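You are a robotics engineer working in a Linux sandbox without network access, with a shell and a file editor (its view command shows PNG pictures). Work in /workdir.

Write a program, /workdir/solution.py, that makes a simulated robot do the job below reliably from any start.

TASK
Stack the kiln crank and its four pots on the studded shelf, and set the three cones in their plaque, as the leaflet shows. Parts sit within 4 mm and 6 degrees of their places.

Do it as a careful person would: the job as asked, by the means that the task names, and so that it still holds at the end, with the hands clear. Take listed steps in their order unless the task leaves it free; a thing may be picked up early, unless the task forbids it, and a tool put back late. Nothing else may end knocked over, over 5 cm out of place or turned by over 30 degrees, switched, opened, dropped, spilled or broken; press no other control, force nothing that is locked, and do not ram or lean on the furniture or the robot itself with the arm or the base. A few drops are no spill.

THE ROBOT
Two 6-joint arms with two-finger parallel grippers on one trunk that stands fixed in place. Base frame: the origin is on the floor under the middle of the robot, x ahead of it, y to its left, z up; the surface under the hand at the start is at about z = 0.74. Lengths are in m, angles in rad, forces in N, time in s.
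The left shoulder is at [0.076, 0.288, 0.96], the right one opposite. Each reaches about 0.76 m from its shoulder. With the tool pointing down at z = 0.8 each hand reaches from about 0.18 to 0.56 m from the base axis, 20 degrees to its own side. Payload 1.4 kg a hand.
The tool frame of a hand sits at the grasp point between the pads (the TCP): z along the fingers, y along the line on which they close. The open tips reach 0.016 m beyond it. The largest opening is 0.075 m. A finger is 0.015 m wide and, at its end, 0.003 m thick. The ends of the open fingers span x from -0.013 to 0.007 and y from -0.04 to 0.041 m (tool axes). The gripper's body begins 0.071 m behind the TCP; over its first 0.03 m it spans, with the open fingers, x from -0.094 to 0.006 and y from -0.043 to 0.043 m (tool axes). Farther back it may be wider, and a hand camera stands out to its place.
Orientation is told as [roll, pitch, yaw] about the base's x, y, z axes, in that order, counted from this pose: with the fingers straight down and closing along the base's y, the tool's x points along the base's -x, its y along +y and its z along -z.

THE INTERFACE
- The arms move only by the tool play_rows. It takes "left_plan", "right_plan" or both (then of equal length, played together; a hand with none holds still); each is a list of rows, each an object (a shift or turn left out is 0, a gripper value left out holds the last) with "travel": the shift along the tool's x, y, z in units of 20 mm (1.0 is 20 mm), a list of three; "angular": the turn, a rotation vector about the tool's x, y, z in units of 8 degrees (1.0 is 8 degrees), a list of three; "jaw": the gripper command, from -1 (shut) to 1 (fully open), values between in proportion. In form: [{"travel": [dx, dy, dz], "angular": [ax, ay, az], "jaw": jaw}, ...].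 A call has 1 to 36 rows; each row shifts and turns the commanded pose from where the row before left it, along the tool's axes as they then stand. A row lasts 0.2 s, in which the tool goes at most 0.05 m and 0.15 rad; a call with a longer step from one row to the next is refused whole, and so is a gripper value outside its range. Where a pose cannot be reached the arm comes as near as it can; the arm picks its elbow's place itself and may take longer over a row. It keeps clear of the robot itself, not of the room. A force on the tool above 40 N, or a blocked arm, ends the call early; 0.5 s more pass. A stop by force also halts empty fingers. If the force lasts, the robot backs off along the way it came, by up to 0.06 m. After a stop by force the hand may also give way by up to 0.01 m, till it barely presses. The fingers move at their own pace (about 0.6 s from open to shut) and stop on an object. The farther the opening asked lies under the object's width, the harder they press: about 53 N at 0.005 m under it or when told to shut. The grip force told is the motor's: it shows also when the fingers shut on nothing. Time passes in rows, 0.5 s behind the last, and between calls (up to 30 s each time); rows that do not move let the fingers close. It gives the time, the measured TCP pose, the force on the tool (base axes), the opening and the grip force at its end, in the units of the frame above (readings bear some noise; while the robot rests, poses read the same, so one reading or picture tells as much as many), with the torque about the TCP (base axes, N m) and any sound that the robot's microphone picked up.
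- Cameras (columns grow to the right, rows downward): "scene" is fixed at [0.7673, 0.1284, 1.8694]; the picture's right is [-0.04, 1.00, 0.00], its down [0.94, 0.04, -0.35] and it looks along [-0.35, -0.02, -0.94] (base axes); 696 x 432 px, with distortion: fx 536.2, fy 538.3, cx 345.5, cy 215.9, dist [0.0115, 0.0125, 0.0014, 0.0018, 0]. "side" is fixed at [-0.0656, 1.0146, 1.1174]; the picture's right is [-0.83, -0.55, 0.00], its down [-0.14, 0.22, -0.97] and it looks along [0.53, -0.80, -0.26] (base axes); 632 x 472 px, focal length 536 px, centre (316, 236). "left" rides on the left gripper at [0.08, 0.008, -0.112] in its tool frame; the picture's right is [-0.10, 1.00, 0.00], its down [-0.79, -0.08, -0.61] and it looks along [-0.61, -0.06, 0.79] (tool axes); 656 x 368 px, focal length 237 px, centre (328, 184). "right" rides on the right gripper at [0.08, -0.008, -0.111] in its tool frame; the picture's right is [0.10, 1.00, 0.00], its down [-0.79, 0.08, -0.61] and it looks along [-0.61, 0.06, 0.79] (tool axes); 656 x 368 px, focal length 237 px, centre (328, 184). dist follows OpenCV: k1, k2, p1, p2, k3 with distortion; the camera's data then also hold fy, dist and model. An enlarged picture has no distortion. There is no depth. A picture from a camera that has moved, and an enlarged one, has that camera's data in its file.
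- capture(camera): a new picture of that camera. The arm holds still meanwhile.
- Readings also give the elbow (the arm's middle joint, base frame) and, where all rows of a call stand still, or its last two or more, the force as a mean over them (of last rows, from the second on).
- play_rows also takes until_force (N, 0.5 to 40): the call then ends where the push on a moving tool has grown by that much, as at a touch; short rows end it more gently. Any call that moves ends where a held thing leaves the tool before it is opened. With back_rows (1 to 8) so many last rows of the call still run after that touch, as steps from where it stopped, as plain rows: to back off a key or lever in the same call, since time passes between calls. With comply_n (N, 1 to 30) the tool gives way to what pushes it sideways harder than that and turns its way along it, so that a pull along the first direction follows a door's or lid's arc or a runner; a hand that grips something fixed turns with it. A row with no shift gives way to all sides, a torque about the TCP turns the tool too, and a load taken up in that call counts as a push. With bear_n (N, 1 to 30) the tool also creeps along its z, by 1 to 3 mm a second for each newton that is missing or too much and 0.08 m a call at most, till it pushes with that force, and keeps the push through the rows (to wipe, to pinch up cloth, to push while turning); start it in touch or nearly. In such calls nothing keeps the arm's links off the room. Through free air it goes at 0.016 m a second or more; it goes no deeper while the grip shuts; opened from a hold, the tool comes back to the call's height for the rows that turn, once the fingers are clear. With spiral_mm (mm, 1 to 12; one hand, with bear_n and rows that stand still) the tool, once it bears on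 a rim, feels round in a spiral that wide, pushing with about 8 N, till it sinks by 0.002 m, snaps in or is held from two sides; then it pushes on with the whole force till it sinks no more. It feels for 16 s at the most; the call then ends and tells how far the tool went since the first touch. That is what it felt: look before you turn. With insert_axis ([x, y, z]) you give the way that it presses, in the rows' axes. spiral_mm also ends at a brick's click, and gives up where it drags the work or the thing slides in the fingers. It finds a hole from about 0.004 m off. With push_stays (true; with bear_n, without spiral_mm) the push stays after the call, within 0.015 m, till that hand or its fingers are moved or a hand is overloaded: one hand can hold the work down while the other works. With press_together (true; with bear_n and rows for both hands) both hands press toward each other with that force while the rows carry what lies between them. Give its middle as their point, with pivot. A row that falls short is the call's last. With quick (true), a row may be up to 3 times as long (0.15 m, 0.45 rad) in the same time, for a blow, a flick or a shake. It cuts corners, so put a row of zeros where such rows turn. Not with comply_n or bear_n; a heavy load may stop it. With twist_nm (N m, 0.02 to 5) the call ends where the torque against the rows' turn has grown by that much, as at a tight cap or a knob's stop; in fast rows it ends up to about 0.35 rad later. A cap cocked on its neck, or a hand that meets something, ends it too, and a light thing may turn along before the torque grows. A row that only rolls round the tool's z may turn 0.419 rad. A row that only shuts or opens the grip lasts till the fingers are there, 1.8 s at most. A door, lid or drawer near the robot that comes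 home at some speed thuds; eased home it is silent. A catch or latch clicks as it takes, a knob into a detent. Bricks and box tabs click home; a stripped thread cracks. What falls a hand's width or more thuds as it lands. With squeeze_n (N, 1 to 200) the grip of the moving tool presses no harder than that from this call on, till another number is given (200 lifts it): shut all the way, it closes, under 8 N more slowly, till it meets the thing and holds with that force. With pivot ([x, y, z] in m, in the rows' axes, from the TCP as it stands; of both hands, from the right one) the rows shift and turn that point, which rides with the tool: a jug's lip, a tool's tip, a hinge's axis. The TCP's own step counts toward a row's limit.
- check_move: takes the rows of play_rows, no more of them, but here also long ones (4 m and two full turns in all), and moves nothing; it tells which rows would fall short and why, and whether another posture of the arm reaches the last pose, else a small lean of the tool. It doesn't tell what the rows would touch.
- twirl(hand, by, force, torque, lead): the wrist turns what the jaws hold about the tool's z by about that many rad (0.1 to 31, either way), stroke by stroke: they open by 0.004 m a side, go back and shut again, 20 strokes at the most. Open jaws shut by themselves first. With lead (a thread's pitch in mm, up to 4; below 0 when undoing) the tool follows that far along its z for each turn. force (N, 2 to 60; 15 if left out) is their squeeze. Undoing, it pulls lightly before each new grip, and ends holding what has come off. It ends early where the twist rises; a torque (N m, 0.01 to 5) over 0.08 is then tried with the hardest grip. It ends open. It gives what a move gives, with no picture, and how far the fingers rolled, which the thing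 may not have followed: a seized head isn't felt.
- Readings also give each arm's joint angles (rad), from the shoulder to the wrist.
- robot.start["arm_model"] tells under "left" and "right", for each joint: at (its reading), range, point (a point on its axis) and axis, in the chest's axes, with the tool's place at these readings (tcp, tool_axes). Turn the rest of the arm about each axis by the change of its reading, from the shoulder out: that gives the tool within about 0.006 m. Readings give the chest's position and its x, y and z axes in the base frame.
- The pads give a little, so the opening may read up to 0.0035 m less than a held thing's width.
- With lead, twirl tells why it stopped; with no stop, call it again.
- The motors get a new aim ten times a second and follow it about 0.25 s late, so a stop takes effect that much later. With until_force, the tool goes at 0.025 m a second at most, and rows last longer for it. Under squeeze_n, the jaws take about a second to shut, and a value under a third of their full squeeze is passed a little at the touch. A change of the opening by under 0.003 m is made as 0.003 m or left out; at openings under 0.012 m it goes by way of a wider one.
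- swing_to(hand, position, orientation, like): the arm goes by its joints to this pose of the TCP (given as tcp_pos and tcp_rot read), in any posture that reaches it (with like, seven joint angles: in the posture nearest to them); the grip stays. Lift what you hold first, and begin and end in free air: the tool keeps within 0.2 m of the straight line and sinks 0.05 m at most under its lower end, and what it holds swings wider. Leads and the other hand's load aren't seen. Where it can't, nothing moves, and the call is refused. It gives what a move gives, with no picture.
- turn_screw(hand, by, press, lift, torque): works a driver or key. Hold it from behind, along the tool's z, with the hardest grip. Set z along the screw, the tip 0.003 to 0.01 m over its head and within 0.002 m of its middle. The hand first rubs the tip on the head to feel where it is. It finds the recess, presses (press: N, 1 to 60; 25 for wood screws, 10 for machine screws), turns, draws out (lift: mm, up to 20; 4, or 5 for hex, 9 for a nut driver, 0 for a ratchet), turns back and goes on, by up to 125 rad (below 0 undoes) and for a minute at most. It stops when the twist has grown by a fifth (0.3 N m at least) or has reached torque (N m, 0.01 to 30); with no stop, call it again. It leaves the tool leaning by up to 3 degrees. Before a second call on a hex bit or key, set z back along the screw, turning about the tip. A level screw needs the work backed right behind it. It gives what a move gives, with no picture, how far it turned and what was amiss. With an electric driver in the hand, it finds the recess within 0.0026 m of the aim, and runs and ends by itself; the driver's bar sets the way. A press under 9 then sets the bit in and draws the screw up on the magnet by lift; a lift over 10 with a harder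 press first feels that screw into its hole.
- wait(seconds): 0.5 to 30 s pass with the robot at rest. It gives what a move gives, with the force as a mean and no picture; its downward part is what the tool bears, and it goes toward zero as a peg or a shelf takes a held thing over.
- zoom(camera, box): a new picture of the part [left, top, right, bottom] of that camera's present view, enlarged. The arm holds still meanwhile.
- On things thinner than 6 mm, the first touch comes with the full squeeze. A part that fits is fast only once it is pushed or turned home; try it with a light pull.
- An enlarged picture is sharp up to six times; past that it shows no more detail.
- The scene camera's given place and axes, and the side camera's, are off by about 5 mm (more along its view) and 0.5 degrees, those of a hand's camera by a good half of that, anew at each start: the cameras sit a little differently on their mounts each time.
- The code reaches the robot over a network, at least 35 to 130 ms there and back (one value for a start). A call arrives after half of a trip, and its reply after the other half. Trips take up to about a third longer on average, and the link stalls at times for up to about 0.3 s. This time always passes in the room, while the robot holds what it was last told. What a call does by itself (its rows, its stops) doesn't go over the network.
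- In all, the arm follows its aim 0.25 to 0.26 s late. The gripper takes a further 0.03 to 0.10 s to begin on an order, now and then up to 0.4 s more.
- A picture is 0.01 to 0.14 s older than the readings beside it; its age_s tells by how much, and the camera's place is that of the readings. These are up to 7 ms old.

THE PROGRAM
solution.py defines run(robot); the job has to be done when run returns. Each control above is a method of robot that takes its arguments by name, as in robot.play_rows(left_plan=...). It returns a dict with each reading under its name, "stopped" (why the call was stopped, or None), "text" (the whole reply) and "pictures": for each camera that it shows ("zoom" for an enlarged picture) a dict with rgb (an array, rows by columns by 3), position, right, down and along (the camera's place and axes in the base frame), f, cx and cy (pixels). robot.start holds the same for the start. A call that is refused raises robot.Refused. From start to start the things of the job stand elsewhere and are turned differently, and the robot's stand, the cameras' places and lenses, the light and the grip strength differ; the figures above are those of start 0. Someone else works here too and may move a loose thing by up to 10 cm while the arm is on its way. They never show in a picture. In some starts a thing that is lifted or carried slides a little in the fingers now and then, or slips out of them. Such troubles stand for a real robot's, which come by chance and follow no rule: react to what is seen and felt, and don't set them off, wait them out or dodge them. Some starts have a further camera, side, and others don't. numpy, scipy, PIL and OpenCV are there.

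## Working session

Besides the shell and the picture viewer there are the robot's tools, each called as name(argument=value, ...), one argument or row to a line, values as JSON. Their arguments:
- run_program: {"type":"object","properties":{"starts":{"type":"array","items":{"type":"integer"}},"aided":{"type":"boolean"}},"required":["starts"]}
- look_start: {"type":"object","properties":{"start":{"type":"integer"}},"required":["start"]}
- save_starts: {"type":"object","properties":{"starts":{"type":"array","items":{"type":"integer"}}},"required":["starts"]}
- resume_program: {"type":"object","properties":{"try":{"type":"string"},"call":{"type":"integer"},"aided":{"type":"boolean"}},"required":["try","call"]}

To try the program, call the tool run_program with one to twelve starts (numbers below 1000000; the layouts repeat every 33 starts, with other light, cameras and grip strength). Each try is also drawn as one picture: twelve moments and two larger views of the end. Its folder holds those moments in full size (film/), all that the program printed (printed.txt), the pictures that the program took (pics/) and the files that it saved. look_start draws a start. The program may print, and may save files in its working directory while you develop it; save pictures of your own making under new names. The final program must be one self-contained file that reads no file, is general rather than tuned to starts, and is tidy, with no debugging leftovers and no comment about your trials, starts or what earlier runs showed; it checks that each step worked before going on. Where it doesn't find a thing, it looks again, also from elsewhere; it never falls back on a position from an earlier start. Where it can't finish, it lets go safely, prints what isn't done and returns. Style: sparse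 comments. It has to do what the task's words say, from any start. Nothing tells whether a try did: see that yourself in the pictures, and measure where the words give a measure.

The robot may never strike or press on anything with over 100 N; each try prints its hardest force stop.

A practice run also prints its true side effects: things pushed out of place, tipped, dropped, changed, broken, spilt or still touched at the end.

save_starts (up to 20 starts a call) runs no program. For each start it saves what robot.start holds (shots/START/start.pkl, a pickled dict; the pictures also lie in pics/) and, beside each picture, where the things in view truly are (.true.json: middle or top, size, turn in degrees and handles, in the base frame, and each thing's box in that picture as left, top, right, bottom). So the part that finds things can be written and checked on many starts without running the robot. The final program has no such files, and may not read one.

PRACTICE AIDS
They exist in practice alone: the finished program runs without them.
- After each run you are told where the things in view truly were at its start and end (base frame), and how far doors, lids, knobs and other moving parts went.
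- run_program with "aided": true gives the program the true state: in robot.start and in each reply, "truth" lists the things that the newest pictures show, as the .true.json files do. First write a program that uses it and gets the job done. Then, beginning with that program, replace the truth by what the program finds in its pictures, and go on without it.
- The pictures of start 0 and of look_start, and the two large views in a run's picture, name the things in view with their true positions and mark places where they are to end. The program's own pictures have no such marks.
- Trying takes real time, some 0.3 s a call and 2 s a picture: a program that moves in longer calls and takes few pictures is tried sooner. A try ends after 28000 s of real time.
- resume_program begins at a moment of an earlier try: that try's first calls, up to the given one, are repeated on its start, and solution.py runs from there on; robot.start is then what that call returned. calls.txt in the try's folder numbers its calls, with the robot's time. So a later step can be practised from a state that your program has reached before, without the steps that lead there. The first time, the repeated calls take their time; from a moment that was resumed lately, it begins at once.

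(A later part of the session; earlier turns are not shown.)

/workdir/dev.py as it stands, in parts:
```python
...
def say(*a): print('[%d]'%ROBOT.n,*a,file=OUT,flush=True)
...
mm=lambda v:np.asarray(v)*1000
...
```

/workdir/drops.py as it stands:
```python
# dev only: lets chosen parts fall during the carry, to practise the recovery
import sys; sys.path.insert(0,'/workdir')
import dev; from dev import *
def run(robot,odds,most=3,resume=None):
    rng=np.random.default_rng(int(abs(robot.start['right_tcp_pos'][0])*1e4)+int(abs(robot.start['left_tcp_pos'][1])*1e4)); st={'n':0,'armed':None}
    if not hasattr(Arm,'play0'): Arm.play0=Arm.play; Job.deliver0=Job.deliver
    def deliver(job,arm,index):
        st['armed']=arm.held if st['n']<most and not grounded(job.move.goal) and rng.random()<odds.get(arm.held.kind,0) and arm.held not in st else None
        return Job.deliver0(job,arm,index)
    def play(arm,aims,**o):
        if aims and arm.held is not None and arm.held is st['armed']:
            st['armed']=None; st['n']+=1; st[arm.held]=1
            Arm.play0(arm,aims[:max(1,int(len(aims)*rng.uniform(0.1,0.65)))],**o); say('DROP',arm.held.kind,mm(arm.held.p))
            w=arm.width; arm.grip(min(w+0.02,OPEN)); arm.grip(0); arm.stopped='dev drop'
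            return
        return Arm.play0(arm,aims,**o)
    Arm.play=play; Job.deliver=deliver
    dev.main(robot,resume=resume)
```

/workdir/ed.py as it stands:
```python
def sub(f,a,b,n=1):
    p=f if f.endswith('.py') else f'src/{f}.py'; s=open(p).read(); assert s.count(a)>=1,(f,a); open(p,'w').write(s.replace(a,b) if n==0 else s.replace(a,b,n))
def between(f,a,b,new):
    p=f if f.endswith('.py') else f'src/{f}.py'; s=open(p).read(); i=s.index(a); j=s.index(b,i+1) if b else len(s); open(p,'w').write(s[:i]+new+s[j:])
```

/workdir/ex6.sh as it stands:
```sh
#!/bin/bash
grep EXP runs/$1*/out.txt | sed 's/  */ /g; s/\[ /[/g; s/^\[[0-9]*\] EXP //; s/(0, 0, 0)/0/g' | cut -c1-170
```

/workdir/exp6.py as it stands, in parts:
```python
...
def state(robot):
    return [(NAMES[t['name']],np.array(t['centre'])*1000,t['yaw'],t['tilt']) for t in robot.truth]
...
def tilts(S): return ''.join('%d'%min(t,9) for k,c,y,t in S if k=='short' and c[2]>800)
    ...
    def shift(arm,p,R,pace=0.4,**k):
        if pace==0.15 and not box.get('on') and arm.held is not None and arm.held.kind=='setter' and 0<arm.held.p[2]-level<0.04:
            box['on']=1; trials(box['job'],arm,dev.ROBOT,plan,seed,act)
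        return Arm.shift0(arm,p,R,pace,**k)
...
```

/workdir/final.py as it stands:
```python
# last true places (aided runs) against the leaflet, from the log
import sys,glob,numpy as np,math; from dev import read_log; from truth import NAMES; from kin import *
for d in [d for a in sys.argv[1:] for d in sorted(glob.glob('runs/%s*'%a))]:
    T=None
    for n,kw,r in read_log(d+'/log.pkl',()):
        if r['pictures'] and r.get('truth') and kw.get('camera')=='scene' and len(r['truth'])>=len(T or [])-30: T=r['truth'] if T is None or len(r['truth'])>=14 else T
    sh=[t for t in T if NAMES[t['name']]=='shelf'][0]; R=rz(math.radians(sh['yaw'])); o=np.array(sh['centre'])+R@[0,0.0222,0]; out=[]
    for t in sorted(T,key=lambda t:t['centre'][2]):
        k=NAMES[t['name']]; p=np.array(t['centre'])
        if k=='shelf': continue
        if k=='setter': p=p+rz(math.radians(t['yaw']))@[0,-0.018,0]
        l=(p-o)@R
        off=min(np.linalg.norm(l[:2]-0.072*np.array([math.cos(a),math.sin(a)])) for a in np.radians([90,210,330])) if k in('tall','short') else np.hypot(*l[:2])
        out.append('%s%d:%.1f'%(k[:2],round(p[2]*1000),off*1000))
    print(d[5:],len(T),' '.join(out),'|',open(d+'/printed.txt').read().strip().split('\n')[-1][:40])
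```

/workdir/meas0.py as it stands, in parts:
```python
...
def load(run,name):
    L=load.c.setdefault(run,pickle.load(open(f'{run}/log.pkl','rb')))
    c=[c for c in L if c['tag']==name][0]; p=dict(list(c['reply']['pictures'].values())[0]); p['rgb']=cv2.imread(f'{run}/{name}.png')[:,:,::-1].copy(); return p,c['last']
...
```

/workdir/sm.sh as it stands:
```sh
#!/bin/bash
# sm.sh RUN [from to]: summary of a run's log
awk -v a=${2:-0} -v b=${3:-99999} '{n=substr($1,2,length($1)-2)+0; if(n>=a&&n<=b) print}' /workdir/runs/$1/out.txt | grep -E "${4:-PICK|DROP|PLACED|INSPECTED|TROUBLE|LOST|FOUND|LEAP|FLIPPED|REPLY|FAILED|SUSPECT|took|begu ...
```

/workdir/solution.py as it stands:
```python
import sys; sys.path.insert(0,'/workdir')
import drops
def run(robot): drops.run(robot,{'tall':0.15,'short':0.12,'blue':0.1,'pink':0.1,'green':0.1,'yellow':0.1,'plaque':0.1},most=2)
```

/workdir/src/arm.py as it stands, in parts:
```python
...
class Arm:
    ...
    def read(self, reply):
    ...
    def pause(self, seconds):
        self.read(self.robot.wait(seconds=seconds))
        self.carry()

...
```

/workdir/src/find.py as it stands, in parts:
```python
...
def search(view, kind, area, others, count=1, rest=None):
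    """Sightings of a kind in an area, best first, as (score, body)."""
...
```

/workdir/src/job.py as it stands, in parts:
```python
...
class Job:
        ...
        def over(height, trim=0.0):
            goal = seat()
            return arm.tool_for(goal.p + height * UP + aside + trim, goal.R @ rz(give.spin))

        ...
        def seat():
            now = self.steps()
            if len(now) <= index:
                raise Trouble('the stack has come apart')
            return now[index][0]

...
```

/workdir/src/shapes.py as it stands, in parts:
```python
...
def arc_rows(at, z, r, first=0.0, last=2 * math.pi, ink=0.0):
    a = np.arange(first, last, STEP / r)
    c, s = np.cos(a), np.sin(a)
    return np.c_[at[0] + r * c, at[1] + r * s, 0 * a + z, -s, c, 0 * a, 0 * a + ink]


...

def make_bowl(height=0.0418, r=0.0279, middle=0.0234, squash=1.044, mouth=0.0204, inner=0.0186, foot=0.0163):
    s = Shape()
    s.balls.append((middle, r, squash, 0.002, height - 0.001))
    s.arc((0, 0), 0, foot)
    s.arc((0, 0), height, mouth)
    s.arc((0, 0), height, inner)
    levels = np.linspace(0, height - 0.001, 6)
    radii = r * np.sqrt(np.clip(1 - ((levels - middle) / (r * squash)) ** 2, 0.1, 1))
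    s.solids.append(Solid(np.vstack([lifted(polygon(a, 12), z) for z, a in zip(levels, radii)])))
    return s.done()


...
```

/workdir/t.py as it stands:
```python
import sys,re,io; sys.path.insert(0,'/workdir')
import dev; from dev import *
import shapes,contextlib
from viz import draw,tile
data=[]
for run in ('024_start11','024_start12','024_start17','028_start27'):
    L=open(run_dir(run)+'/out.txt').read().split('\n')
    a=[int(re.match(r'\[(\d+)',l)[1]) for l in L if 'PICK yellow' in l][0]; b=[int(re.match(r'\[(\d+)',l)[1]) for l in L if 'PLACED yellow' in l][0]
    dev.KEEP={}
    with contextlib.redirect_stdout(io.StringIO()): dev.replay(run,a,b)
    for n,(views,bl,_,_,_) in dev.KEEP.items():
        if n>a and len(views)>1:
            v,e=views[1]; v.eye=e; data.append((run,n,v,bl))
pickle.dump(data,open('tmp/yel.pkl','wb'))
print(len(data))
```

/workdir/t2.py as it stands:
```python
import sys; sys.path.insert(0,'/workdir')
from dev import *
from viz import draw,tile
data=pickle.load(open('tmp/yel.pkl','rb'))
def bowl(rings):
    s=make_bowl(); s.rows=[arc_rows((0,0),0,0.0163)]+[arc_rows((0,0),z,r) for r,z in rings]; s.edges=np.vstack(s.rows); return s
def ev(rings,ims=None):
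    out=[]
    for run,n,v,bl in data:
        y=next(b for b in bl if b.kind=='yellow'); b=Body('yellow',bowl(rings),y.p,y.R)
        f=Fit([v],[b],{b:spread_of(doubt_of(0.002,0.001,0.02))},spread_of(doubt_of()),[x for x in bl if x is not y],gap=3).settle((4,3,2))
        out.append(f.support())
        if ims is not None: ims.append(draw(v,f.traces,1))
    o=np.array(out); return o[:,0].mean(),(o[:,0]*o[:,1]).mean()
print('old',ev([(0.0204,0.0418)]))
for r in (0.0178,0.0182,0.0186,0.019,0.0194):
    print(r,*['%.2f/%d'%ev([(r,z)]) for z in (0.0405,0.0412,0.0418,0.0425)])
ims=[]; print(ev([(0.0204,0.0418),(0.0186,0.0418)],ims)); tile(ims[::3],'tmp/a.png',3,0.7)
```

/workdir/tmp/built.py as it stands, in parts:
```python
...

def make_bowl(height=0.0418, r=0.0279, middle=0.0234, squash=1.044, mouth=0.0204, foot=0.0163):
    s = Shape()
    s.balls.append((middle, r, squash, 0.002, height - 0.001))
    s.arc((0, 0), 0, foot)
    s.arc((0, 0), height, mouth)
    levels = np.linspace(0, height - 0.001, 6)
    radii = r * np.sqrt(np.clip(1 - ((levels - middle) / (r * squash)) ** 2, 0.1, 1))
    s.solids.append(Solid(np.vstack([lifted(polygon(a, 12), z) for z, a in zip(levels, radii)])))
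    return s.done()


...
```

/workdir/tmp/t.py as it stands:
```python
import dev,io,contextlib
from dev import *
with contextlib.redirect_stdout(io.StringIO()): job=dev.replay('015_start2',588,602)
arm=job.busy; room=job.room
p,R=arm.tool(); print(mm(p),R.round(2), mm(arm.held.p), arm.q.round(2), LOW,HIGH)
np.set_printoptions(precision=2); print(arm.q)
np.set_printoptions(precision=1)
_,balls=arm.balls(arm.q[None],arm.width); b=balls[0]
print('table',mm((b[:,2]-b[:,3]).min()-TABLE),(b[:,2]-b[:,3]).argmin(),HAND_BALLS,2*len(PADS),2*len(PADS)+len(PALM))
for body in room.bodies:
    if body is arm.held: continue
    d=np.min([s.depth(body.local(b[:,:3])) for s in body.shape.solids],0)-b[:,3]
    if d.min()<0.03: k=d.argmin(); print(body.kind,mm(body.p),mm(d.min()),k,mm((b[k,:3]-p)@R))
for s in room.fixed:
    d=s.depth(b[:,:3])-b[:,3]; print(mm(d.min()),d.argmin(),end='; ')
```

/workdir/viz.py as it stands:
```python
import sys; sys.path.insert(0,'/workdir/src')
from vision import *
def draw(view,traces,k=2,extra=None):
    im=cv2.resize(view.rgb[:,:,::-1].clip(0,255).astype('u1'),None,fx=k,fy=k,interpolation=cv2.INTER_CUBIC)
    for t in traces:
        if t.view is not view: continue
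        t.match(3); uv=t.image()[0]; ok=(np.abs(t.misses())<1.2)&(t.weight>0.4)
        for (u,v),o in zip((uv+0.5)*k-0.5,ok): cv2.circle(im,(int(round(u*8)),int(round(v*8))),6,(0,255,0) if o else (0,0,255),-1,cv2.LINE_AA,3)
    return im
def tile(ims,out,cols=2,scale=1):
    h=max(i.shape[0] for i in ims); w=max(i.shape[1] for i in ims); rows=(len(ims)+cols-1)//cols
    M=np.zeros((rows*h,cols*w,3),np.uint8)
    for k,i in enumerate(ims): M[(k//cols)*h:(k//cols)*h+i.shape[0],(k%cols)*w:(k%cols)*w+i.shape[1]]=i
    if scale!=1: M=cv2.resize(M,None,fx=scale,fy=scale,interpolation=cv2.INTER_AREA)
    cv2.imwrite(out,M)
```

View /workdir/tmp/a.png

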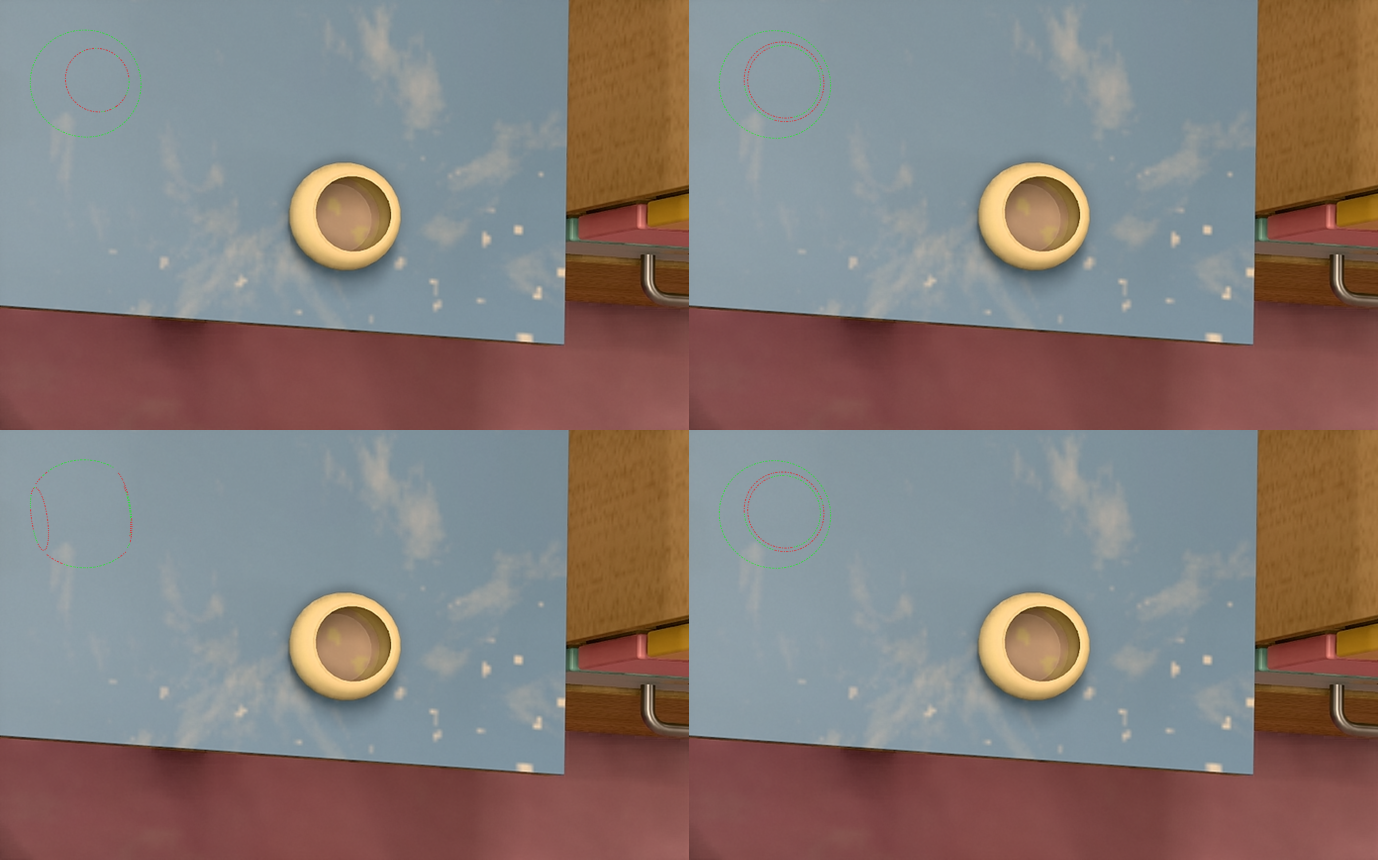

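```bash
cd /workdir && sed -i "s/data.append((run,n,v,bl))/data.append((run,n,v,[b for b in bl if b.kind in('yellow','gripper','setter')]))/" t.py && python t.py && python t2.py
```

```text
25
old (np.float64(0.7689658045768738), np.float64(243.6327913928032))
0.0178 0.80/129 0.74/214 0.69/200 0.65/191
0.0182 0.80/129 0.74/213 0.69/203 0.65/191
0.0186 0.80/129 0.75/219 0.71/212 0.65/193
0.019 0.80/129 0.75/224 0.73/221 0.66/198
0.0194 0.80/129 0.76/229 0.75/229 0.66/202
(np.float64(0.6964951026439666), np.float64(315.567787681818))
```

```bash
cd /workdir && python - <<'EOF'
s=open('t2.py').read().split("print('old'")[0]
exec(s)
for r in (0.0194,0.0197,0.020,0.0204,0.0208):
    print(r,*['%.2f/%d'%ev([(r,z)]) for z in (0.0412,0.0415,0.0418,0.0421)])
for inner,outer,z,c in ((0.019,0.021,0.0412,0.0006),(0.0194,0.0214,0.0412,0.0006),(0.019,0.0214,0.0408,0.001),(0.0194,0.022,0.0408,0.001)):
    def bowl(rings):
        s=make_bowl(); s.rows=[arc_rows((0,0),0,0.0163)]; s.edges=np.vstack(s.rows); s.rims.append((inner,outer,z,c)); return s
    print(inner,outer,z,c,ev(0))
exec(s); ims=[]; ev([(0.0197,0.0416)],ims); tile(ims[::3],'tmp/a.png',3,0.7)
EOF
```

```text
0.0194 0.76/229 0.74/229 0.75/229 0.71/216
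0.0197 0.74/227 0.74/231 0.76/234 0.72/220
0.02 0.73/226 0.75/235 0.76/238 0.74/227
0.0204 0.73/229 0.76/239 0.77/243 0.75/234
0.0208 0.74/236 0.77/245 0.79/252 0.77/244
0.019 0.021 0.0412 0.0006 (np.float64(0.5566174459457397), np.float64(256.7691407454014))
0.0194 0.0214 0.0412 0.0006 (np.float64(0.5585808956623077), np.float64(261.6875377929211))
0.019 0.0214 0.0408 0.001 (np.float64(0.5713853132724762), np.float64(266.6315766716003))
0.0194 0.022 0.0408 0.001 (np.float64(0.5755132293701172), np.float64(273.3935866832733))
```

View /workdir/tmp/a.png

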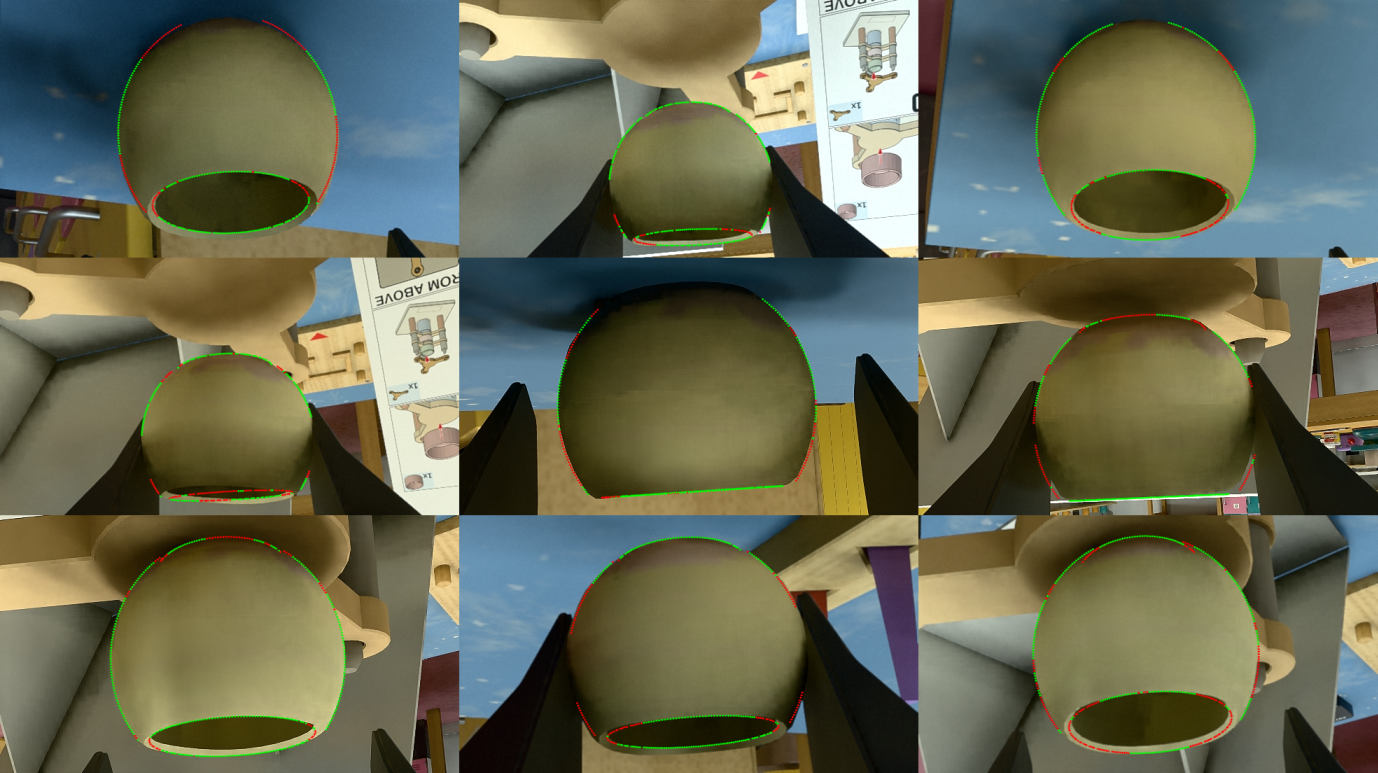

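```bash
cd /workdir && python - <<'EOF'
from ed import *
sub('shapes',"mouth=0.0204, inner=0.0186, foot","mouth=0.0204, foot")
sub('shapes',"    s.arc((0, 0), height, inner)\n","")
EOF
python dev.py 028_start25 517 545 2>&1 | cut -c1-200 | tail -8
```

```text
[541] PICK yellow left [ 283.3 -267.3  740. ] -> [471.4 162.6 942. ] tilt 41 pt [ 0.   0.  23.5] cost 1.7+0.3
[543]   noflip yellow 1 0.77/407->0.38/366
[543]   look l [ 0.1  0.  -0.1  0.3 -0.   0. ] 0.76/407  yellow [-1.  -0.4  0.   0.   0.   0. ] 0.76/407  0s
[543]     shift miss [  1.6  -4.4 -10. ] [146.5  56.   -5.5] droop [  0.4  60.  -60.   60.   -4.3 -10.5] F [0.1 0.3 0.2]
[543]     shift miss [  1.6  -4.4 -10. ] [146.5  56.   -5.5] droop [  0.3  60.  -60.   60.   -6.  -14. ] F [0.1 0.3 0.2]
[543]   settle [  1.6  -4.4 -10. ] in 0
[543]     shift miss [  1.6  -4.4 -33. ] [146.6  56.   -5.6] droop [ -0.1  60.  -60.   60.   -7.4 -17.3] F [0.1 0.3 0.2]
[544] END of replay capture wait
```

```bash
cd /workdir && cat > tri.py <<'EOF'
import re,sys,glob,numpy as np
S=np.array([[0,72],[-62.35,-36],[62.35,-36]]); W=[]; M=[]
for d in [d for a in sys.argv[1:] for d in sorted(glob.glob('runs/%s*'%a))]:
    L=open(d+'/out.txt').read().split('\n'); lev={}; out=[]
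    for i,l in enumerate(L):
        m=re.search(r'PLACED (tall|short).*vs shelf \[(.*?)\]',l)
        if m:
            p=np.array(m[2].split(),float)
            if p[2]>10 and p[2]!=12.1:
                k=np.linalg.norm(S-p[:2],axis=1).argmin(); lev.setdefault(round(p[2]),{})[k]=p[:2]-S[k]
                j=i
                while 'release at' not in L[j]: j-=1
                M.append(np.array(re.search(r'miss \[(.*?)\]',L[j-1])[1].split(),float))
    for z,e in lev.items():
        if len(e)==3:
            e=np.array([e[k] for k in range(3)]); e-=e.mean(0); T=np.c_[-S[:,1],S[:,0]]; e-=T*(T*e).sum()/(T*T).sum(); w=np.linalg.norm(e,axis=1).max(); W.append(w); out.append('%.1f'%w)
    print(d[5:],*out,end=' | ')
print('\nworst residual',np.percentile(W,[50,75,90,100]).round(2)); M=np.array(M); print('miss',M.mean(0).round(2),M.std(0).round(2),np.percentile(np.hypot(*M[:,:2].T),[50,75,90,100]).round(2))
EOF
python tri.py 023 024 028
```

```text
023_start13 0.7 1.5 1.1 | 023_start4 1.4 0.9 1.2 | 024_start11 1.1 1.5 1.8 | 024_start12 0.9 0.3 0.4 | 024_start14 0.5 0.7 0.9 | 024_start15 1.0 0.4 1.6 | 024_start16 0.1 1.2 | 024_start17 0.8 0.7 0.8 | 024_start18 0.8 0.7 0.7 | 024_start20 1.2 0.6 1.0 | 024_start21 1.2 1.1 1.4 | 024_start22 0.8 0.8 0.9 | 028_start25 0.4 0.4 0.5 | 028_start26 0.3 0.4 0.9 | 028_start27 0.7 0.7 1.1 | 028_start28 0.4 0.9 1.0 | 028_start29 | 028_start30 0.9 0.4 0.9 | 
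worst residual [0.85 1.07 1.38 1.81]
miss [-0.31 -0.17 -0.8 ] [0.51 0.49 0.75] [0.63 0.96 1.24 1.91]
```

```bash
cd /workdir && cat exp6.py; cat ex6.py; ls runs/028_start30/snap | tr '\n' ' '
```

```text
# repeated set-downs of a setter, watched through the live truth
import sys; sys.path.insert(0,'/workdir')
import dev; from dev import *
from truth import NAMES
def state(robot):
    return [(NAMES[t['name']],np.array(t['centre'])*1000,t['yaw'],t['tilt']) for t in robot.truth]
def change(A,B):
    ta=sh=pot=0
    for (k,c,y,t),(k2,c2,y2,t2) in zip(A,B):
        if c[2]<780: continue
        dy=abs((y2-y+180)%360-180)
        if k=='tall': ta+=dy
        if k=='short': sh+=dy
        if k in('pink','green'): pot+=np.linalg.norm(c2-c)
    return int(ta),int(sh),round(pot)
def tilts(S): return ''.join('%d'%min(t,9) for k,c,y,t in S if k=='short' and c[2]>800)
def trials(job,arm,robot,plan,seed,act):
    rng=np.random.default_rng(seed); body=arm.held; goal=[g for g,p in job.steps() if p is None][0]
    R=rz(body.yaw-wrap(body.yaw-goal.yaw,2*math.pi/3)); z0=goal.p[2]*1000+6
    robot.capture(camera='scene')
    top=lambda S:max((s for s in S if s[0]=='setter'),key=lambda s:s[1][2])
    home=None
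    for n,v in enumerate(plan):
        off=np.r_[rng.normal(0,v.get('off',0.0004),2),0]
        over=lambda h:arm.tool_for(goal.p+off+h*UP,R)
        S0=state(robot); arm.bearing=True
        arm.shift(*over(0.009),gain=0.45); arm.settle(*over(0.009),0.001,0.0015,arm.load[0],tries=2); S1=state(robot)
        note=act(v,arm,robot,over,rng)
        S2=state(robot); p0=arm.tool()[0]; e=body.p-goal.p; F=arm.force
        v.get('open',lambda arm,robot:arm.grip(0.031))(arm,robot); arm.bearing=False
        S3=state(robot); jump=arm.tool()[0]-p0
        if v.get('pics'):
            n0=robot.n; cs=[]
            for k in range(v['pics']): Sa=state(robot); robot.capture(camera=arm.hand); cs.append(change(Sa,state(robot)))
            pickle.dump((n0,arm.hand,arm.eye(),arm.tool(),arm.width,[(b.kind,b.p.copy(),b.R.copy(),b is body) for b in job.room.bodies],cs,change(S2,S3)),open('watch.pkl','ab')); S3=state(robot); note='%s %s'%(n0,cs)
        c=change(S2,S3); bad=c[0]>4 or c[2]>2; more=''
        if bad:
            for k in range(4):
                Sa=state(robot)
                if v.get('catch',True) and k==0: arm.grip(0,20)
                else: robot.wait(seconds=0.5)
                more+=' %s'%(change(Sa,state(robot)),)
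        say('EXP',n,v['name'],'RATTLE' if bad else '','e',mm(e),'z %d t%d'%(top(S2)[1][2]-z0,top(S2)[3]),'pil',tilts(S2),'snap',(top(S3)[1]-top(S2)[1]).round().astype(int),'jump',mm(jump),'Fz',F[2],'lift',change(S0,S1),'down',change(S1,S2),'open',c,more,note or '')
        S=state(robot)
        if abs(top(S)[1][2]-z0)>3 or sum(k=='short' and c[2]>800 for k,c,y,t in S)%3: say('EXPLODED'); break
        if arm.width>0.025:
            arm.settle(*arm.tool_for(goal.p,R),0.001,0.0015,tries=2); arm.grip(0,10)
        arm.grip(0,45); c=change(S,state(robot))
        if c[0]>4 or c[2]>2: say('EXP grip RATTLE',c)
        body.p,body.R=goal.p.copy(),R.copy(); at=arm.load; arm.hold(body); arm.load=(arm.load[0]*[1,0,1]+at[0]*[0,1,0],at[1]); arm.carry()
    raise End()
def basic(v,arm,robot,over,rng):
    d=v['d']
    arm.shift(*over(max(d,0)),pace=0.15,gain=0)
    if v.get('unload',d<=0): arm.bearing=False; arm.shift(*over(d),pace=0.15,gain=0)
def run(robot,resume,plan,seed=0,act=basic,level=0.878):
    box={}; dev.LIMIT[0]=10**5
    if not hasattr(Arm,'shift0'): Arm.shift0=Arm.shift; Job.place0=Job.place
    def shift(arm,p,R,pace=0.4,**k):
        if pace==0.15 and not box.get('on') and arm.held is not None and arm.held.kind=='setter' and 0<arm.held.p[2]-level<0.04:
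            box['on']=1; trials(box['job'],arm,dev.ROBOT,plan,seed,act)
        return Arm.shift0(arm,p,R,pace,**k)
    Arm.shift=shift
    def place(job,*a): box['job']=job; return Job.place0(job,*a)
    Job.place=place
    dev.main(robot,resume=resume)
import sys,re,subprocess,collections,numpy as np
rows=[]
for run in sys.argv[1:]:
  for l in subprocess.run(['./ex6.sh',run],capture_output=True,text=True).stdout.split('\n'):
    m=re.match(r'(\d+) (\w+) (RATTLE )?e \[(.*?)\] z (-?\d+) t(\d+) pil (\d+) snap \[(.*?)\] jump \[(.*?)\] Fz (\S+) lift (.*) down (.*?) open (.*)',l)
    if m: rows.append(dict(n=int(m[1]),v=m[2],bad=bool(m[3]),e=np.array(m[4].split(),float),z=int(m[5]),t=int(m[6]),pil=m[7],snap=np.array(m[8].split(),float),jump=np.array(m[9].split(),float),down=m[12],open=m[13]))
def tab(name,f):
    c=collections.defaultdict(lambda:[0,0])
    for r in rows: k=f(r); c[k][0]+=r['bad']; c[k][1]+=1
    print(name,'; '.join('%s: %d/%d'%(k,*c[k]) for k in sorted(c)))
tab('variant',lambda r:r['v'])
tab('contact, max tilt',lambda r:(r['v'][0],min(max(map(int,r['pil'])),3)))
tab('z',lambda r:(r['v'][0],r['z']))
tab('lateral e',lambda r:(r['v'][0],round(np.hypot(*r['e'][:2])*2)/2))
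tab('tilt',lambda r:(r['v'][0],r['t']))
print('down events',[(r['n'],r['v'],r['down'],r['e'][:2].tolist()) for r in rows if r['down']!='0' and sum(eval(r['down']))>5])
0028.pkl 0040.pkl 0056.pkl 0073.pkl 0090.pkl 0107.pkl 0124.pkl 0137.pkl 0153.pkl 0169.pkl 0202.pkl 0219.pkl 0244.pkl 0258.pkl 0272.pkl 0288.pkl 0293.pkl 0321.pkl 0336.pkl 0349.pkl 0365.pkl 0379.pkl 0396.pkl 0413.pkl 0427.pkl 0443.pkl 0456.pkl 0470.pkl 0484.pkl 0501.pkl 0519.pkl 0535.pkl 0552.pkl 0565.pkl 0592.pkl 0604.pkl 0623.pkl 0630.pkl 0637.pkl 0644.pkl 0651.pkl 0658.pkl 0665.pkl 0672.pkl 
```

```bash
cd /workdir && cat > exp7.py <<'EOF'
import sys; sys.path.insert(0,'/workdir')
import exp6; from exp6 import *
def act(v,arm,robot,over,rng):
    body=arm.held; p0,R0=over(0); at=lambda d,h:(p0+np.r_[d,h],R0); seat=p0+R0@arm.load[0]
    sink=lambda d,h:arm.shift(*at(d,h),pace=0.15,gain=0)
    def tell(tag):
        S=state(robot); top=max((s for s in S if s[0]=='setter'),key=lambda s:s[1][2])
        return '%s e%s t%s'%(tag,mm(body.p-seat),tilts(S))+(' true%s/%d'%(top[1].round().astype(int),top[3]) if v['name'][0]=='s' else '')
    d=np.array(v.get('d',(0,0)),float)/1000
    sink(d,0)
    for depth in (0.001,0.002):
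        if body.p[2]-seat[2]>0.0009: sink(d,-depth)
    if v['name']=='sweeplift':
        for k in (0,1):
            for x in (0,1,2,3,1,0,-1,-2,-3,-1,0): sink(np.eye(2)[k]*x/1000,0.004); say('EXP',tell('lift %d %g'%(k,x)))
        sink(d,0)
    arm.bearing=False; sink(d,-0.002); note=tell('down')
    if v['name']=='sweep':
        for k in (0,1):
            for x in (0,0.7,1.4,2.1,1.4,0.7,0,-0.7,-1.4,-2.1,-1.4,-0.7,0,0.7,0): sink(np.eye(2)[k]*x/1000,-0.002); say('EXP',tell('touch %d %g'%(k,x)))
    for _ in range(4):
        miss=(body.p-seat)[:2]
        if np.hypot(*miss)<0.0007: break
        d=d-0.8*miss; sink(d,-0.002); note+=' > '+tell('')
    arm.pause(1); return note+' > '+tell('rest')
def run(robot):
    plan=[dict(name='sweep',off=0),dict(name='sweeplift',off=0)]+[dict(name='nudge',off=0,d=(1.4*math.cos(a),1.4*math.sin(a))) for a in np.arange(20)*2.4]
    exp6.run(robot,('028_start30',379),plan,act=act)
EOF
printf "import sys; sys.path.insert(0,'/workdir')\nimport exp7\ndef run(robot): exp7.run(robot)\n" > solution.py; sed -n '375,383p' runs/028_start30/calls.txt | cut -c1-100
```

```text
375 660.9 s play_rows
376 662.1 s play_rows
377 663.5 s play_rows
378 663.7 s capture
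379 664.2 s zoom
380 671.1 s play_rows
381 671.2 s capture
382 672.0 s zoom
383 674.5 s play_rows
```

resume_program(
  try="028_start30",
  call=379,
  aided=true,
)

```text
start 30: the program ran to its end; ended at 1040 s after 314 calls; force stops 0; side effects: crank setter is still touched; picture: runs/029_start30/film.png
truly, at the start (base frame, m): studded kiln shelf middle [0.54, 0.157, 0.752], turned -88.0 degrees; blue sake cup middle [0.562, -0.312, 0.768], turned 143.0 degrees; tall crank pillar middle [0.506, -0.181, 0.785], turned 156.0 degrees; tall crank pillar middle [0.469, -0.07, 0.785], turned 90.0 degrees; tall crank pillar middle [0.633, -0.268, 0.785], turned 95.0 degrees; three-armed setter middle [0.387, 0.362, 0.746], turned -95.0 degrees; pink ramekin middle [0.585, 0.002, 0.755], turned -76.0 degrees; short crank pillar middle [0.649, -0.009, 0.77], turned -179.0 degrees; short crank pillar middle [0.452, -0.251, 0.77], turned -100.0 degrees; short crank pillar middle [0.574, -0.066, 0.77], turned -136.0 degrees; three-armed setter middle [0.595, 0.357, 0.746], turned -90.0 degrees; green ramekin middle [0.586, -0.167, 0.755], turned 73.0 degrees; short crank pillar middle [0.456, -0.187, 0.77], turned -168.0 degrees; short crank pillar middle [0.525, -0.101, 0.77], turned -93.0 degrees; short crank pillar middle [0.345, 0.095, 0.77], turned -3.0 degrees; three-armed setter middle [0.517, 0.557, 0.746], turned -80.0 degrees
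truly, at the end (base frame, m): studded kiln shelf middle [0.54, 0.157, 0.752], turned -88.0 degrees; blue sake cup middle [0.562, 0.158, 0.784], turned -155.0 degrees; tall crank pillar middle [0.528, 0.094, 0.801], turned 173.0 degrees; tall crank pillar middle [0.634, 0.16, 0.801], turned 122.0 degrees; tall crank pillar middle [0.523, 0.218, 0.801], turned 127.0 degrees; three-armed setter middle [0.387, 0.362, 0.746], turned -95.0 degrees; pink ramekin middle [0.563, 0.156, 0.853], turned -60.0 degrees; short crank pillar middle [0.649, -0.009, 0.77], turned -179.0 degrees; short crank pillar middle [0.456, -0.249, 0.77], turned -100.0 degrees; short crank pillar middle [0.523, 0.218, 0.868], turned -119.0 degrees; three-armed setter middle [0.58, 0.158, 0.884], turned -87.0 degrees; green ramekin middle [0.586, -0.167, 0.755], turned 73.0 degrees; short crank pillar middle [0.456, -0.187, 0.77], turned -168.0 degrees; short crank pillar middle [0.529, 0.094, 0.868], turned -92.0 degrees; short crank pillar middle [0.634, 0.161, 0.868], turned 13.0 degrees; three-armed setter middle [0.553, 0.141, 0.832], turned 152.0 degrees
dev abort
```

```bash
cd /workdir; grep EXP runs/029_start30/out.txt | sed 's/  */ /g; s/\[ /[/g; s/^\[[0-9]*\] EXP //' | cut -c1-330 | awk '/^(touch|lift)/{printf "%s\n",$0; next}{sub(/snap.*open/,"open"); print}'
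```

```text
touch 0 0 e[0.5 -0.6 0.2] t000 true[580 158 884]/0
touch 0 0.7 e[0.8 -0.3 0.1] t000 true[580 158 884]/0
touch 0 1.4 e[0.9 -0.1 -0.2] t000 true[580 158 884]/0
touch 0 2.1 e[0.8 -0.3 -0.2] t000 true[580 158 884]/0
touch 0 1.4 e[0.9 -0.4 0. ] t000 true[580 158 884]/0
touch 0 0.7 e[0.9 -0.4 -0. ] t000 true[580 158 884]/0
touch 0 0 e[0.6 -0.3 -0.3] t000 true[580 158 884]/0
touch 0 -0.7 e[0.4 -0.3 0.1] t000 true[580 158 884]/0
touch 0 -1.4 e[0. -0.6 0.2] t000 true[580 158 884]/0
touch 0 -2.1 e[-1.2 -0.7 -0.3] t000 true[578 158 884]/0
touch 0 -1.4 e[-1.3 -0.6 -0.2] t000 true[578 158 884]/0
touch 0 -0.7 e[-1.1 -0.5 -0.5] t000 true[579 158 884]/0
touch 0 0 e[-0.9 -0.5 -0.6] t000 true[579 158 884]/0
touch 0 0.7 e[-0.1 -0.8 -0.5] t000 true[579 158 884]/0
touch 0 0 e[0.2 -0.1 -0.2] t000 true[579 158 884]/0
touch 1 0 e[0.9 -0.5 -0.2] t000 true[580 157 884]/0
touch 1 0.7 e[0.7 -0.1 -0.3] t000 true[580 158 884]/0
touch 1 1.4 e[1. -0.5 -0.3] t000 true[580 158 884]/0
touch 1 2.1 e[1.2 -0.3 -0.5] t000 true[580 158 884]/0
touch 1 1.4 e[1.1 -0.2 -0.5] t000 true[580 158 884]/0
touch 1 0.7 e[0.9 -0.1 -0.3] t000 true[580 158 884]/0
touch 1 0 e[1.2 -0.4 0. ] t000 true[581 158 884]/0
touch 1 -0.7 e[1. -0.6 -0.2] t000 true[581 158 884]/0
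touch 1 -1.4 e[0.8 -1.2 -0.2] t000 true[581 158 884]/0
touch 1 -2.1 e[0.9 -1.2 -0.3] t000 true[581 158 884]/0
touch 1 -1.4 e[0.8 -1.3 -0.2] t000 true[581 158 884]/0
touch 1 -0.7 e[0.7 -1.3 -0.7] t000 true[581 158 884]/0
touch 1 0 e[0.6 -1.7 0.2] t000 true[580 158 884]/0
touch 1 0.7 e[0.6 -1.5 -0.3] t000 true[580 158 884]/0
touch 1 0 e[0.8 -0.6 0.1] t000 true[580 158 884]/0
0 sweep e [0.4 -0.2 -0.2] z 0 t0 pil 000 open (0, 0, 0) down e[0.9 -0.7 0.4] t000 true[580 158 884]/0 > e[0.5 -0.6 -0.3] t000 true[580 158 884]/0 > e[0.5 -0.2 0.1] t000 true[580 158 884]/0 > rest e[0.4 -0.2 -0.2] t000 true[580 158 884]/0
lift 0 0 e[0.9 -1.2 2.9] t000 true[581 158 886]/0
lift 0 1 e[1.3 -1.2 3.7] t000 true[581 158 887]/0
lift 0 2 e[1.4 -1.2 4.6] t010 true[581 158 888]/0
lift 0 3 e[2.2 -0.6 2.6] t111 true[582 158 886]/1
lift 0 1 e[1.5 -0.6 3.3] t000 true[581 158 887]/1
lift 0 0 e[-0.1 -0.2 3.3] t000 true[580 158 887]/1
lift 0 -1 e[0. -0.7 3.3] t000 true[580 158 887]/0
lift 0 -2 e[-0.9 -0.5 4.1] t000 true[579 158 887]/0
lift 0 -3 e[-1. -0.8 5. ] t000 true[579 158 888]/0
lift 0 -1 e[-0.2 -1.1 5.5] t000 true[580 158 889]/0
lift 0 0 e[0.2 -0.9 5.1] t000 true[580 158 889]/0
lift 1 0 e[0.2 -0.8 5.1] t000 true[580 158 888]/0
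lift 1 1 e[0.1 -0.2 5. ] t000 true[580 158 888]/0
lift 1 2 e[0.5 1.4 6.7] t000 true[580 159 890]/0
lift 1 3 e[1.3 1.8 6.5] t001 true[581 160 889]/0
lift 1 1 e[1.1 1.7 5.3] t001 true[581 160 888]/0
lift 1 0 e[0.6 -0.3 3.8] t000 true[580 158 887]/0
lift 1 -1 e[1.2 -1.4 6.9] t000 true[581 157 890]/0
lift 1 -2 e[1.2 -1.4 7. ] t010 true[581 157 891]/0
lift 1 -3 e[0.8 -1.7 4.9] t000 true[581 157 888]/0
lift 1 -1 e[1. -1.7 6.6] t010 true[581 157 890]/0
lift 1 0 e[1.1 -1.7 7.5] t000 true[581 157 891]/0
1 sweeplift e [0.2 0.5 0.3] z 0 t0 pil 000 open (0, 0, 0) down e[0.9 -1.5 0.8] t000 true[581 158 884]/0 > e[0.8 -1. 0.1] t000 true[581 158 884]/0 > e[0.7 0.4 0.2] t000 true[581 158 884]/0 > e[0.2 0.5 0.2] t000 true[580 158 884]/0 > rest e[0.2 0.5 0.3] t000 t
2 nudge e [0.6 -0.1 0.4] z 1 t1 pil 000 open (0, 0, 0) down e[1.4 -0.5 -0.5] t000 > e[1.3 -0.4 -0.1] t000 > e[0.6 -0.1 0.5] t100 > rest e[0.6 -0.1 0.4] t000
3 nudge e [0.2 -0.3 -0.3] z 0 t0 pil 000 open (0, 0, 0) down e[0.2 -0.3 -0.2] t000 > rest e[0.2 -0.3 -0.3] t000
4 nudge e [-0.2 -0.3 -0.1] z 0 t0 pil 000 open (0, 0, 0) down e[0.5 -0.7 0.3] t000 > e[-0.1 -0.4 -0.1] t000 > rest e[-0.2 -0.3 -0.1] t000
5 nudge e [0.5 0.1 0.2] z 0 t0 pil 000 open (0, 0, 0) down e[1.8 0.9 0.3] t010 > e[0.9 1.1 0.6] t000 > e[0.6 0.1 0.2] t000 > rest e[0.5 0.1 0.2] t000
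6 nudge e [-0.2 0.4 0.3] z 0 t0 pil 000 open (0, 0, 0) down e[-0.2 0.4 0.2] t000 > rest e[-0.2 0.4 0.3] t000
7 nudge e [-0.4 -0.3 0.1] z 0 t0 pil 000 open (0, 0, 0) down e[1.8 0. 0.5] t000 > e[1.9 -0.2 0.1] t000 > e[-0.3 -0.3 0.3] t000 > rest e[-0.4 -0.3 0.1] t000
8 nudge e [0.3 0.4 -0.3] z 0 t0 pil 000 open (0, 0, 0) down e[0.1 1.1 0.3] t000 > e[0.4 0.8 0. ] t000 > e[0.7 0.6 0.2] t000 > e[0.3 0.4 -0.4] t000 > rest e[0.3 0.4 -0.3] t000
9 nudge e [-0.1 -0.2 0.6] z 0 t0 pil 000 open (0, 0, 0) down e[-0.2 -0.9 0.7] t000 > e[-0.1 -0.8 0.5] t000 > e[-0.2 -0.7 0.5] t000 > e[-0.1 -0.2 0.6] t000 > rest e[-0.1 -0.2 0.6] t000
10 nudge e [0.4 0.2 0.1] z 0 t0 pil 000 open (0, 0, 0) down e[2.2 0.8 0.3] t000 > e[0.1 1.2 0.1] t000 > e[0.4 0.1 0.1] t000 > rest e[0.4 0.2 0.1] t000
11 nudge e [-0.6 0.1 -0.1] z 0 t0 pil 000 open (0, 0, 0) down e[-0.7 -0.2 0.2] t000 > e[-0.6 0.1 -0.2] t000 > rest e[-0.6 0.1 -0.1] t000
12 nudge e [-0.6 -0.3 0. ] z 1 t0 pil 000 open (0, 0, 0) down e[1. 0.2 -0.2] t000 > e[0.7 -1. 0.3] t000 > e[0.9 -1.1 0.3] t000 > e[-0.6 -0.3 0. ] t000 > rest e[-0.6 -0.3 0. ] t000
13 nudge e [0.2 0.6 -0.1] z 0 t0 pil 000 open (0, 0, 0) down e[1.1 1. -0.1] t000 > e[0.8 1. -0.3] t000 > e[0.5 1. 0.1] t000 > e[0.4 1. -0.1] t000 > e[0.3 0.8 -0.2] t000 > rest e[0.2 0.6 -0.1] t000
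14 nudge e [-0.2 -0.4 -0.2] z 0 t0 pil 000 open (0, 0, 0) down e[-0.2 -0.4 -0.1] t000 > rest e[-0.2 -0.4 -0.2] t000
15 nudge e [0.6 -0.6 -0.1] z 0 t0 pil 000 open (0, 0, 0) down e[2. -0.4 -0.1] t010 > e[1.7 -0.1 -0.1] t010 > e[-0.1 0.8 0.1] t000 > e[-0.8 -0. -0. ] t000 > e[0.1 -0.7 -0.1] t000 > rest e[0.6 -0.6 -0.1] t000
16 nudge e [0.5 -0.3 -0.3] z 0 t0 pil 000 open (0, 0, 0) down e[-0.5 1.7 -0.3] t000 > e[-0.4 1.1 -0.3] t000 > e[0.9 -0.6 -0.2] t000 > e[0.6 -0.5 -0.1] t000 > e[0.5 -0.4 -0.5] t000 > rest e[0.5 -0.3 -0.3] t000
17 nudge e [-0.3 -0.3 -0.1] z 0 t0 pil 000 open (0, 0, 0) down e[0.9 -1.2 0.2] t000 > e[0.3 -0.9 0.3] t000 > e[-0.3 -0.3 -0.1] t000 > rest e[-0.3 -0.3 -0.1] t000
18 nudge e [0.3 0.6 -0.3] z 0 t0 pil 000 open (0, 0, 0) down e[1.8 0.5 -0.1] t000 > e[0.8 0.7 -0.1] t000 > e[0.3 0.6 -0.3] t000 > rest e[0.3 0.6 -0.3] t000
19 nudge e [0. 0. 0.3] z 0 t0 pil 000 open (0, 0, 0) down e[-0.4 -0.6 0.1] t000 > e[-0.4 -0.5 0.6] t000 > e[0. -0. 0.3] t000 > rest e[0. 0. 0.3] t000
20 nudge e [0.6 -0.8 4.1] z 0 t0 pil 000 open (0, 0, 0) down e[1.8 -0.3 4.1] t000 > e[1.8 -0.3 4. ] t000 > e[1.9 0.1 3.4] t000 > e[1.2 0.8 4. ] t000 > e[0.8 -0.8 4.3] t000 > rest e[0.6 -0.8 4.1] t000
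21 nudge e [-0.2 -0.3 0.1] z 0 t0 pil 000 open (0, 0, 0) down e[-0.2 1.2 -0.1] t000 > e[0.6 0.6 0.1] t000 > e[0.1 -0. 0.2] t000 > rest e[-0.2 -0.3 0.1] t000
```

```bash
cd /workdir && cat > solution.py <<'EOF'
import sys; sys.path.insert(0,'/workdir')
import drops
def run(robot): drops.run(robot,{'tall':0.15,'short':0.12,'blue':0.1,'pink':0.1,'green':0.1,'yellow':0.1,'plaque':0.1},most=2)
EOF
./sm.sh 028_start26 0 9999 "DROP|FOUND|LOST|TROUBLE"; ./sm.sh 028_start27 0 9999 "DROP|FOUND|LOST|TROUBLE";  ./sm.sh 028_start28 0 9999 "DROP|FOUND|LOST|TROUBLE"; ./sm.sh 028_start30 0 500 "DROP|FOUND|LOST|TROUBLE"; python final.py 028; ./sm.sh 028_start26 600 9999 "PICK|INSP|PLACED"
```

```text
[281] DROP short [337.1 57.1 853.7]
[283] TROUBLE the left arm was stopped: dev drop
[284] LOST short [336.9 57.2 853.4]
[287] FOUND short [337.4 56.8 740. ] lean 0
[202] TROUBLE the pink has slid in the fingers
[382] DROP green [465.4 -249.8 847.7]
[384] TROUBLE the right arm was stopped: dev drop
[385] LOST green [465.4 -249.5 847.8]
[396] FOUND green [466.2 -249.7 740. ] lean 0
[437] DROP short [427.4 -373.5 788.6]
[439] TROUBLE the right arm was stopped: dev drop
[440] LOST short [428.9 -373.7 789.5]
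[452] FOUND short [410.6 -368. 752.4] lean 90
[102] DROP tall [594. 5.9 782.2]
[104] TROUBLE the left arm was stopped: dev drop
[105] LOST tall [597.2 4.9 785.7]
[108] FOUND tall [555.1 -468.4 752.4] lean 90
[156] LOST tall [554.8 -468.4 752.4]
[167] FOUND tall [592.9 5.8 740. ] lean 0
[289] DROP short [455.8 -250.4 808.3]
[291] TROUBLE the right arm was stopped: dev drop
[292] LOST short [458.9 -249.4 811.1]
[304] FOUND short [455.7 -249.5 740. ] lean 0
028_start25 16 bl784:1.3 ta801:0.7 ta801:0.4 ta801:0.9 se832:0.7 pi853:1.8 sh868:1.3 sh868:0.7 sh868:0.7 se884:0.6 gr905:0.6 sh920:0.7 sh920:1.3 sh920:1.2 se936:0.4 | Not done: the yellow part is not in its 
028_start26 16 bl784:1.6 ta801:0.7 ta801:1.2 ta801:0.8 se832:1.7 pi853:1.4 sh868:0.8 sh868:0.8 sh868:0.6 se884:0.6 gr905:1.4 sh920:1.2 sh920:0.8 sh920:0.4 se936:1.0 | Done.
028_start27 16 bl784:1.3 ta801:1.8 ta801:1.6 ta801:0.3 se832:0.5 pi853:1.0 sh868:0.6 sh868:0.8 sh868:0.6 se884:1.5 gr905:0.6 sh920:0.6 sh920:1.4 sh920:0.6 se936:1.0 | Done.
028_start28 16 bl784:1.3 ta801:0.7 ta801:1.3 ta801:0.9 se832:1.0 pi853:2.1 sh868:1.9 sh868:0.9 sh868:1.8 se884:2.1 gr905:3.0 sh920:2.1 sh920:1.6 sh920:1.9 se936:2.4 | Done.
028_start29 16 se746:262.5 se746:224.9 se746:433.6 pi755:366.6 gr755:502.5 bl768:469.5 sh770:264.3 sh770:216.6 sh770:333.4 sh770:123.5 sh770:351.6 sh770:210.5 ta785:171.1 ta785:265.9 ta785:233.7 | dev abort
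028_start30 16 sh753:176.4 sh753:123.8 sh753:154.5 se757:169.2 sh768:88.7 sh769:44.5 bl784:0.3 ta801:0.6 ta801:1.3 ta801:1.0 se832:1.5 pi853:13.9 sh869:2.1 se875:26.1 gr898:25.4 | Not done: the setter part is not in its 
[604] PLACED plaque [-0.5 1. 0. ] vs shelf [206.5 -30.5 0. ] yaw -38.8 t=1525
[604] PICK plaque right [383.5 -3.5 740. ] -> [350.4 212.7 756. ] tilt 28 pt [0. 0. 9.] cost 0.0+5.6
[635] PLACED plaque [0.4 -0.4 0. ] vs shelf [0.4 -102. 16. ] yaw -0.2 t=1623
[635] PICK red left [273.2 -28.3 745.1] -> [358. 239.4 761.1] tilt 41 pt [0. -1.5 42. ] cost 1.3+0.1
[670] PLACED red [-0.1 0.3 0. ] vs shelf [-28. -99.9 21.1] yaw 0.1 t=1723
[670] PICK teal left [273.4 43.9 745.1] -> [352.2 212. 761.1] tilt 41 pt [0. -1.5 42. ] cost 0.7+1.2
[700] PLACED teal [-0. 0. 0.] vs shelf [0.3 -100.5 21.1] yaw -0.5 t=1799
[700] PICK purple left [273.5 7.8 745.1] -> [346.8 184.1 761.1] tilt 46 pt [0. -1.5 42. ] cost 0.7+1.2
[746] PLACED purple [7.2 -2.7 0. ] vs shelf [30.1 -92.9 21.1] yaw 4.8 t=1924
[751] INSPECTED plaque AMISS [1.9 -97.3 16. ] in 5
[751] PICK red left [359.7 237.7 761.1] -> [272.6 -28.4 745.1] tilt 41 pt [0. -1.5 42. ] cost 2.0+1.3
[781] PLACED red [1.4 37. 0. ] vs shelf [214.7 -140.2 5.1] yaw 9.7 t=1994
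[781] PICK teal left [356.9 210. 761.1] -> [273.6 -27.6 745.1] tilt 41 pt [0. -1.5 42. ] cost 1.3+4.0
[814] PLACED teal [-0.3 0.2 0. ] vs shelf [250.5 -133.7 5.1] yaw 10.8 t=2063
[814] PICK purple left [354. 181.7 761.1] -> [274. 44.5 745.1] tilt 54 pt [0. -1.5 42. ] cost 0.4+0.3
[849] PLACED purple [-1. 0.3 0. ] vs shelf [178.7 -148. 5.1] yaw 9.8 t=2117
[849] PICK plaque right [354.6 209.1 756. ] -> [350.1 212.2 756. ] tilt 28 pt [0. 0. 9.] cost 2.7+5.6
[890] PLACED plaque [-1.3 1.4 0. ] vs shelf [-0.6 -104.1 16. ] yaw 0.7 t=2190
[890] PICK red left [273.7 8.5 745.1] -> [355.5 240.9 761.1] tilt 41 pt [0. -1.5 42. ] cost 1.1+0.1
[925] PLACED red [-0.5 0.1 0. ] vs shelf [-28.7 -102.8 21.1] yaw 0.4 t=2246
[925] PICK teal left [273.8 -27.3 745.1] -> [349.9 213.1 761.1] tilt 41 pt [0. -1.5 42. ] cost 0.6+1.2
[956] PLACED teal [-0.3 0.4 0. ] vs shelf [-0.8 -103.3 21.1] yaw 1.0 t=2287
[956] PICK purple right [275.3 44.2 745.1] -> [345. 185.4 761.1] tilt 41 pt [0. -1.5 42. ] cost 0.7+1.4
[991] PLACED purple [0.7 0. 0. ] vs shelf [27.5 -101.9 21.1] yaw 0.5 t=2340
```

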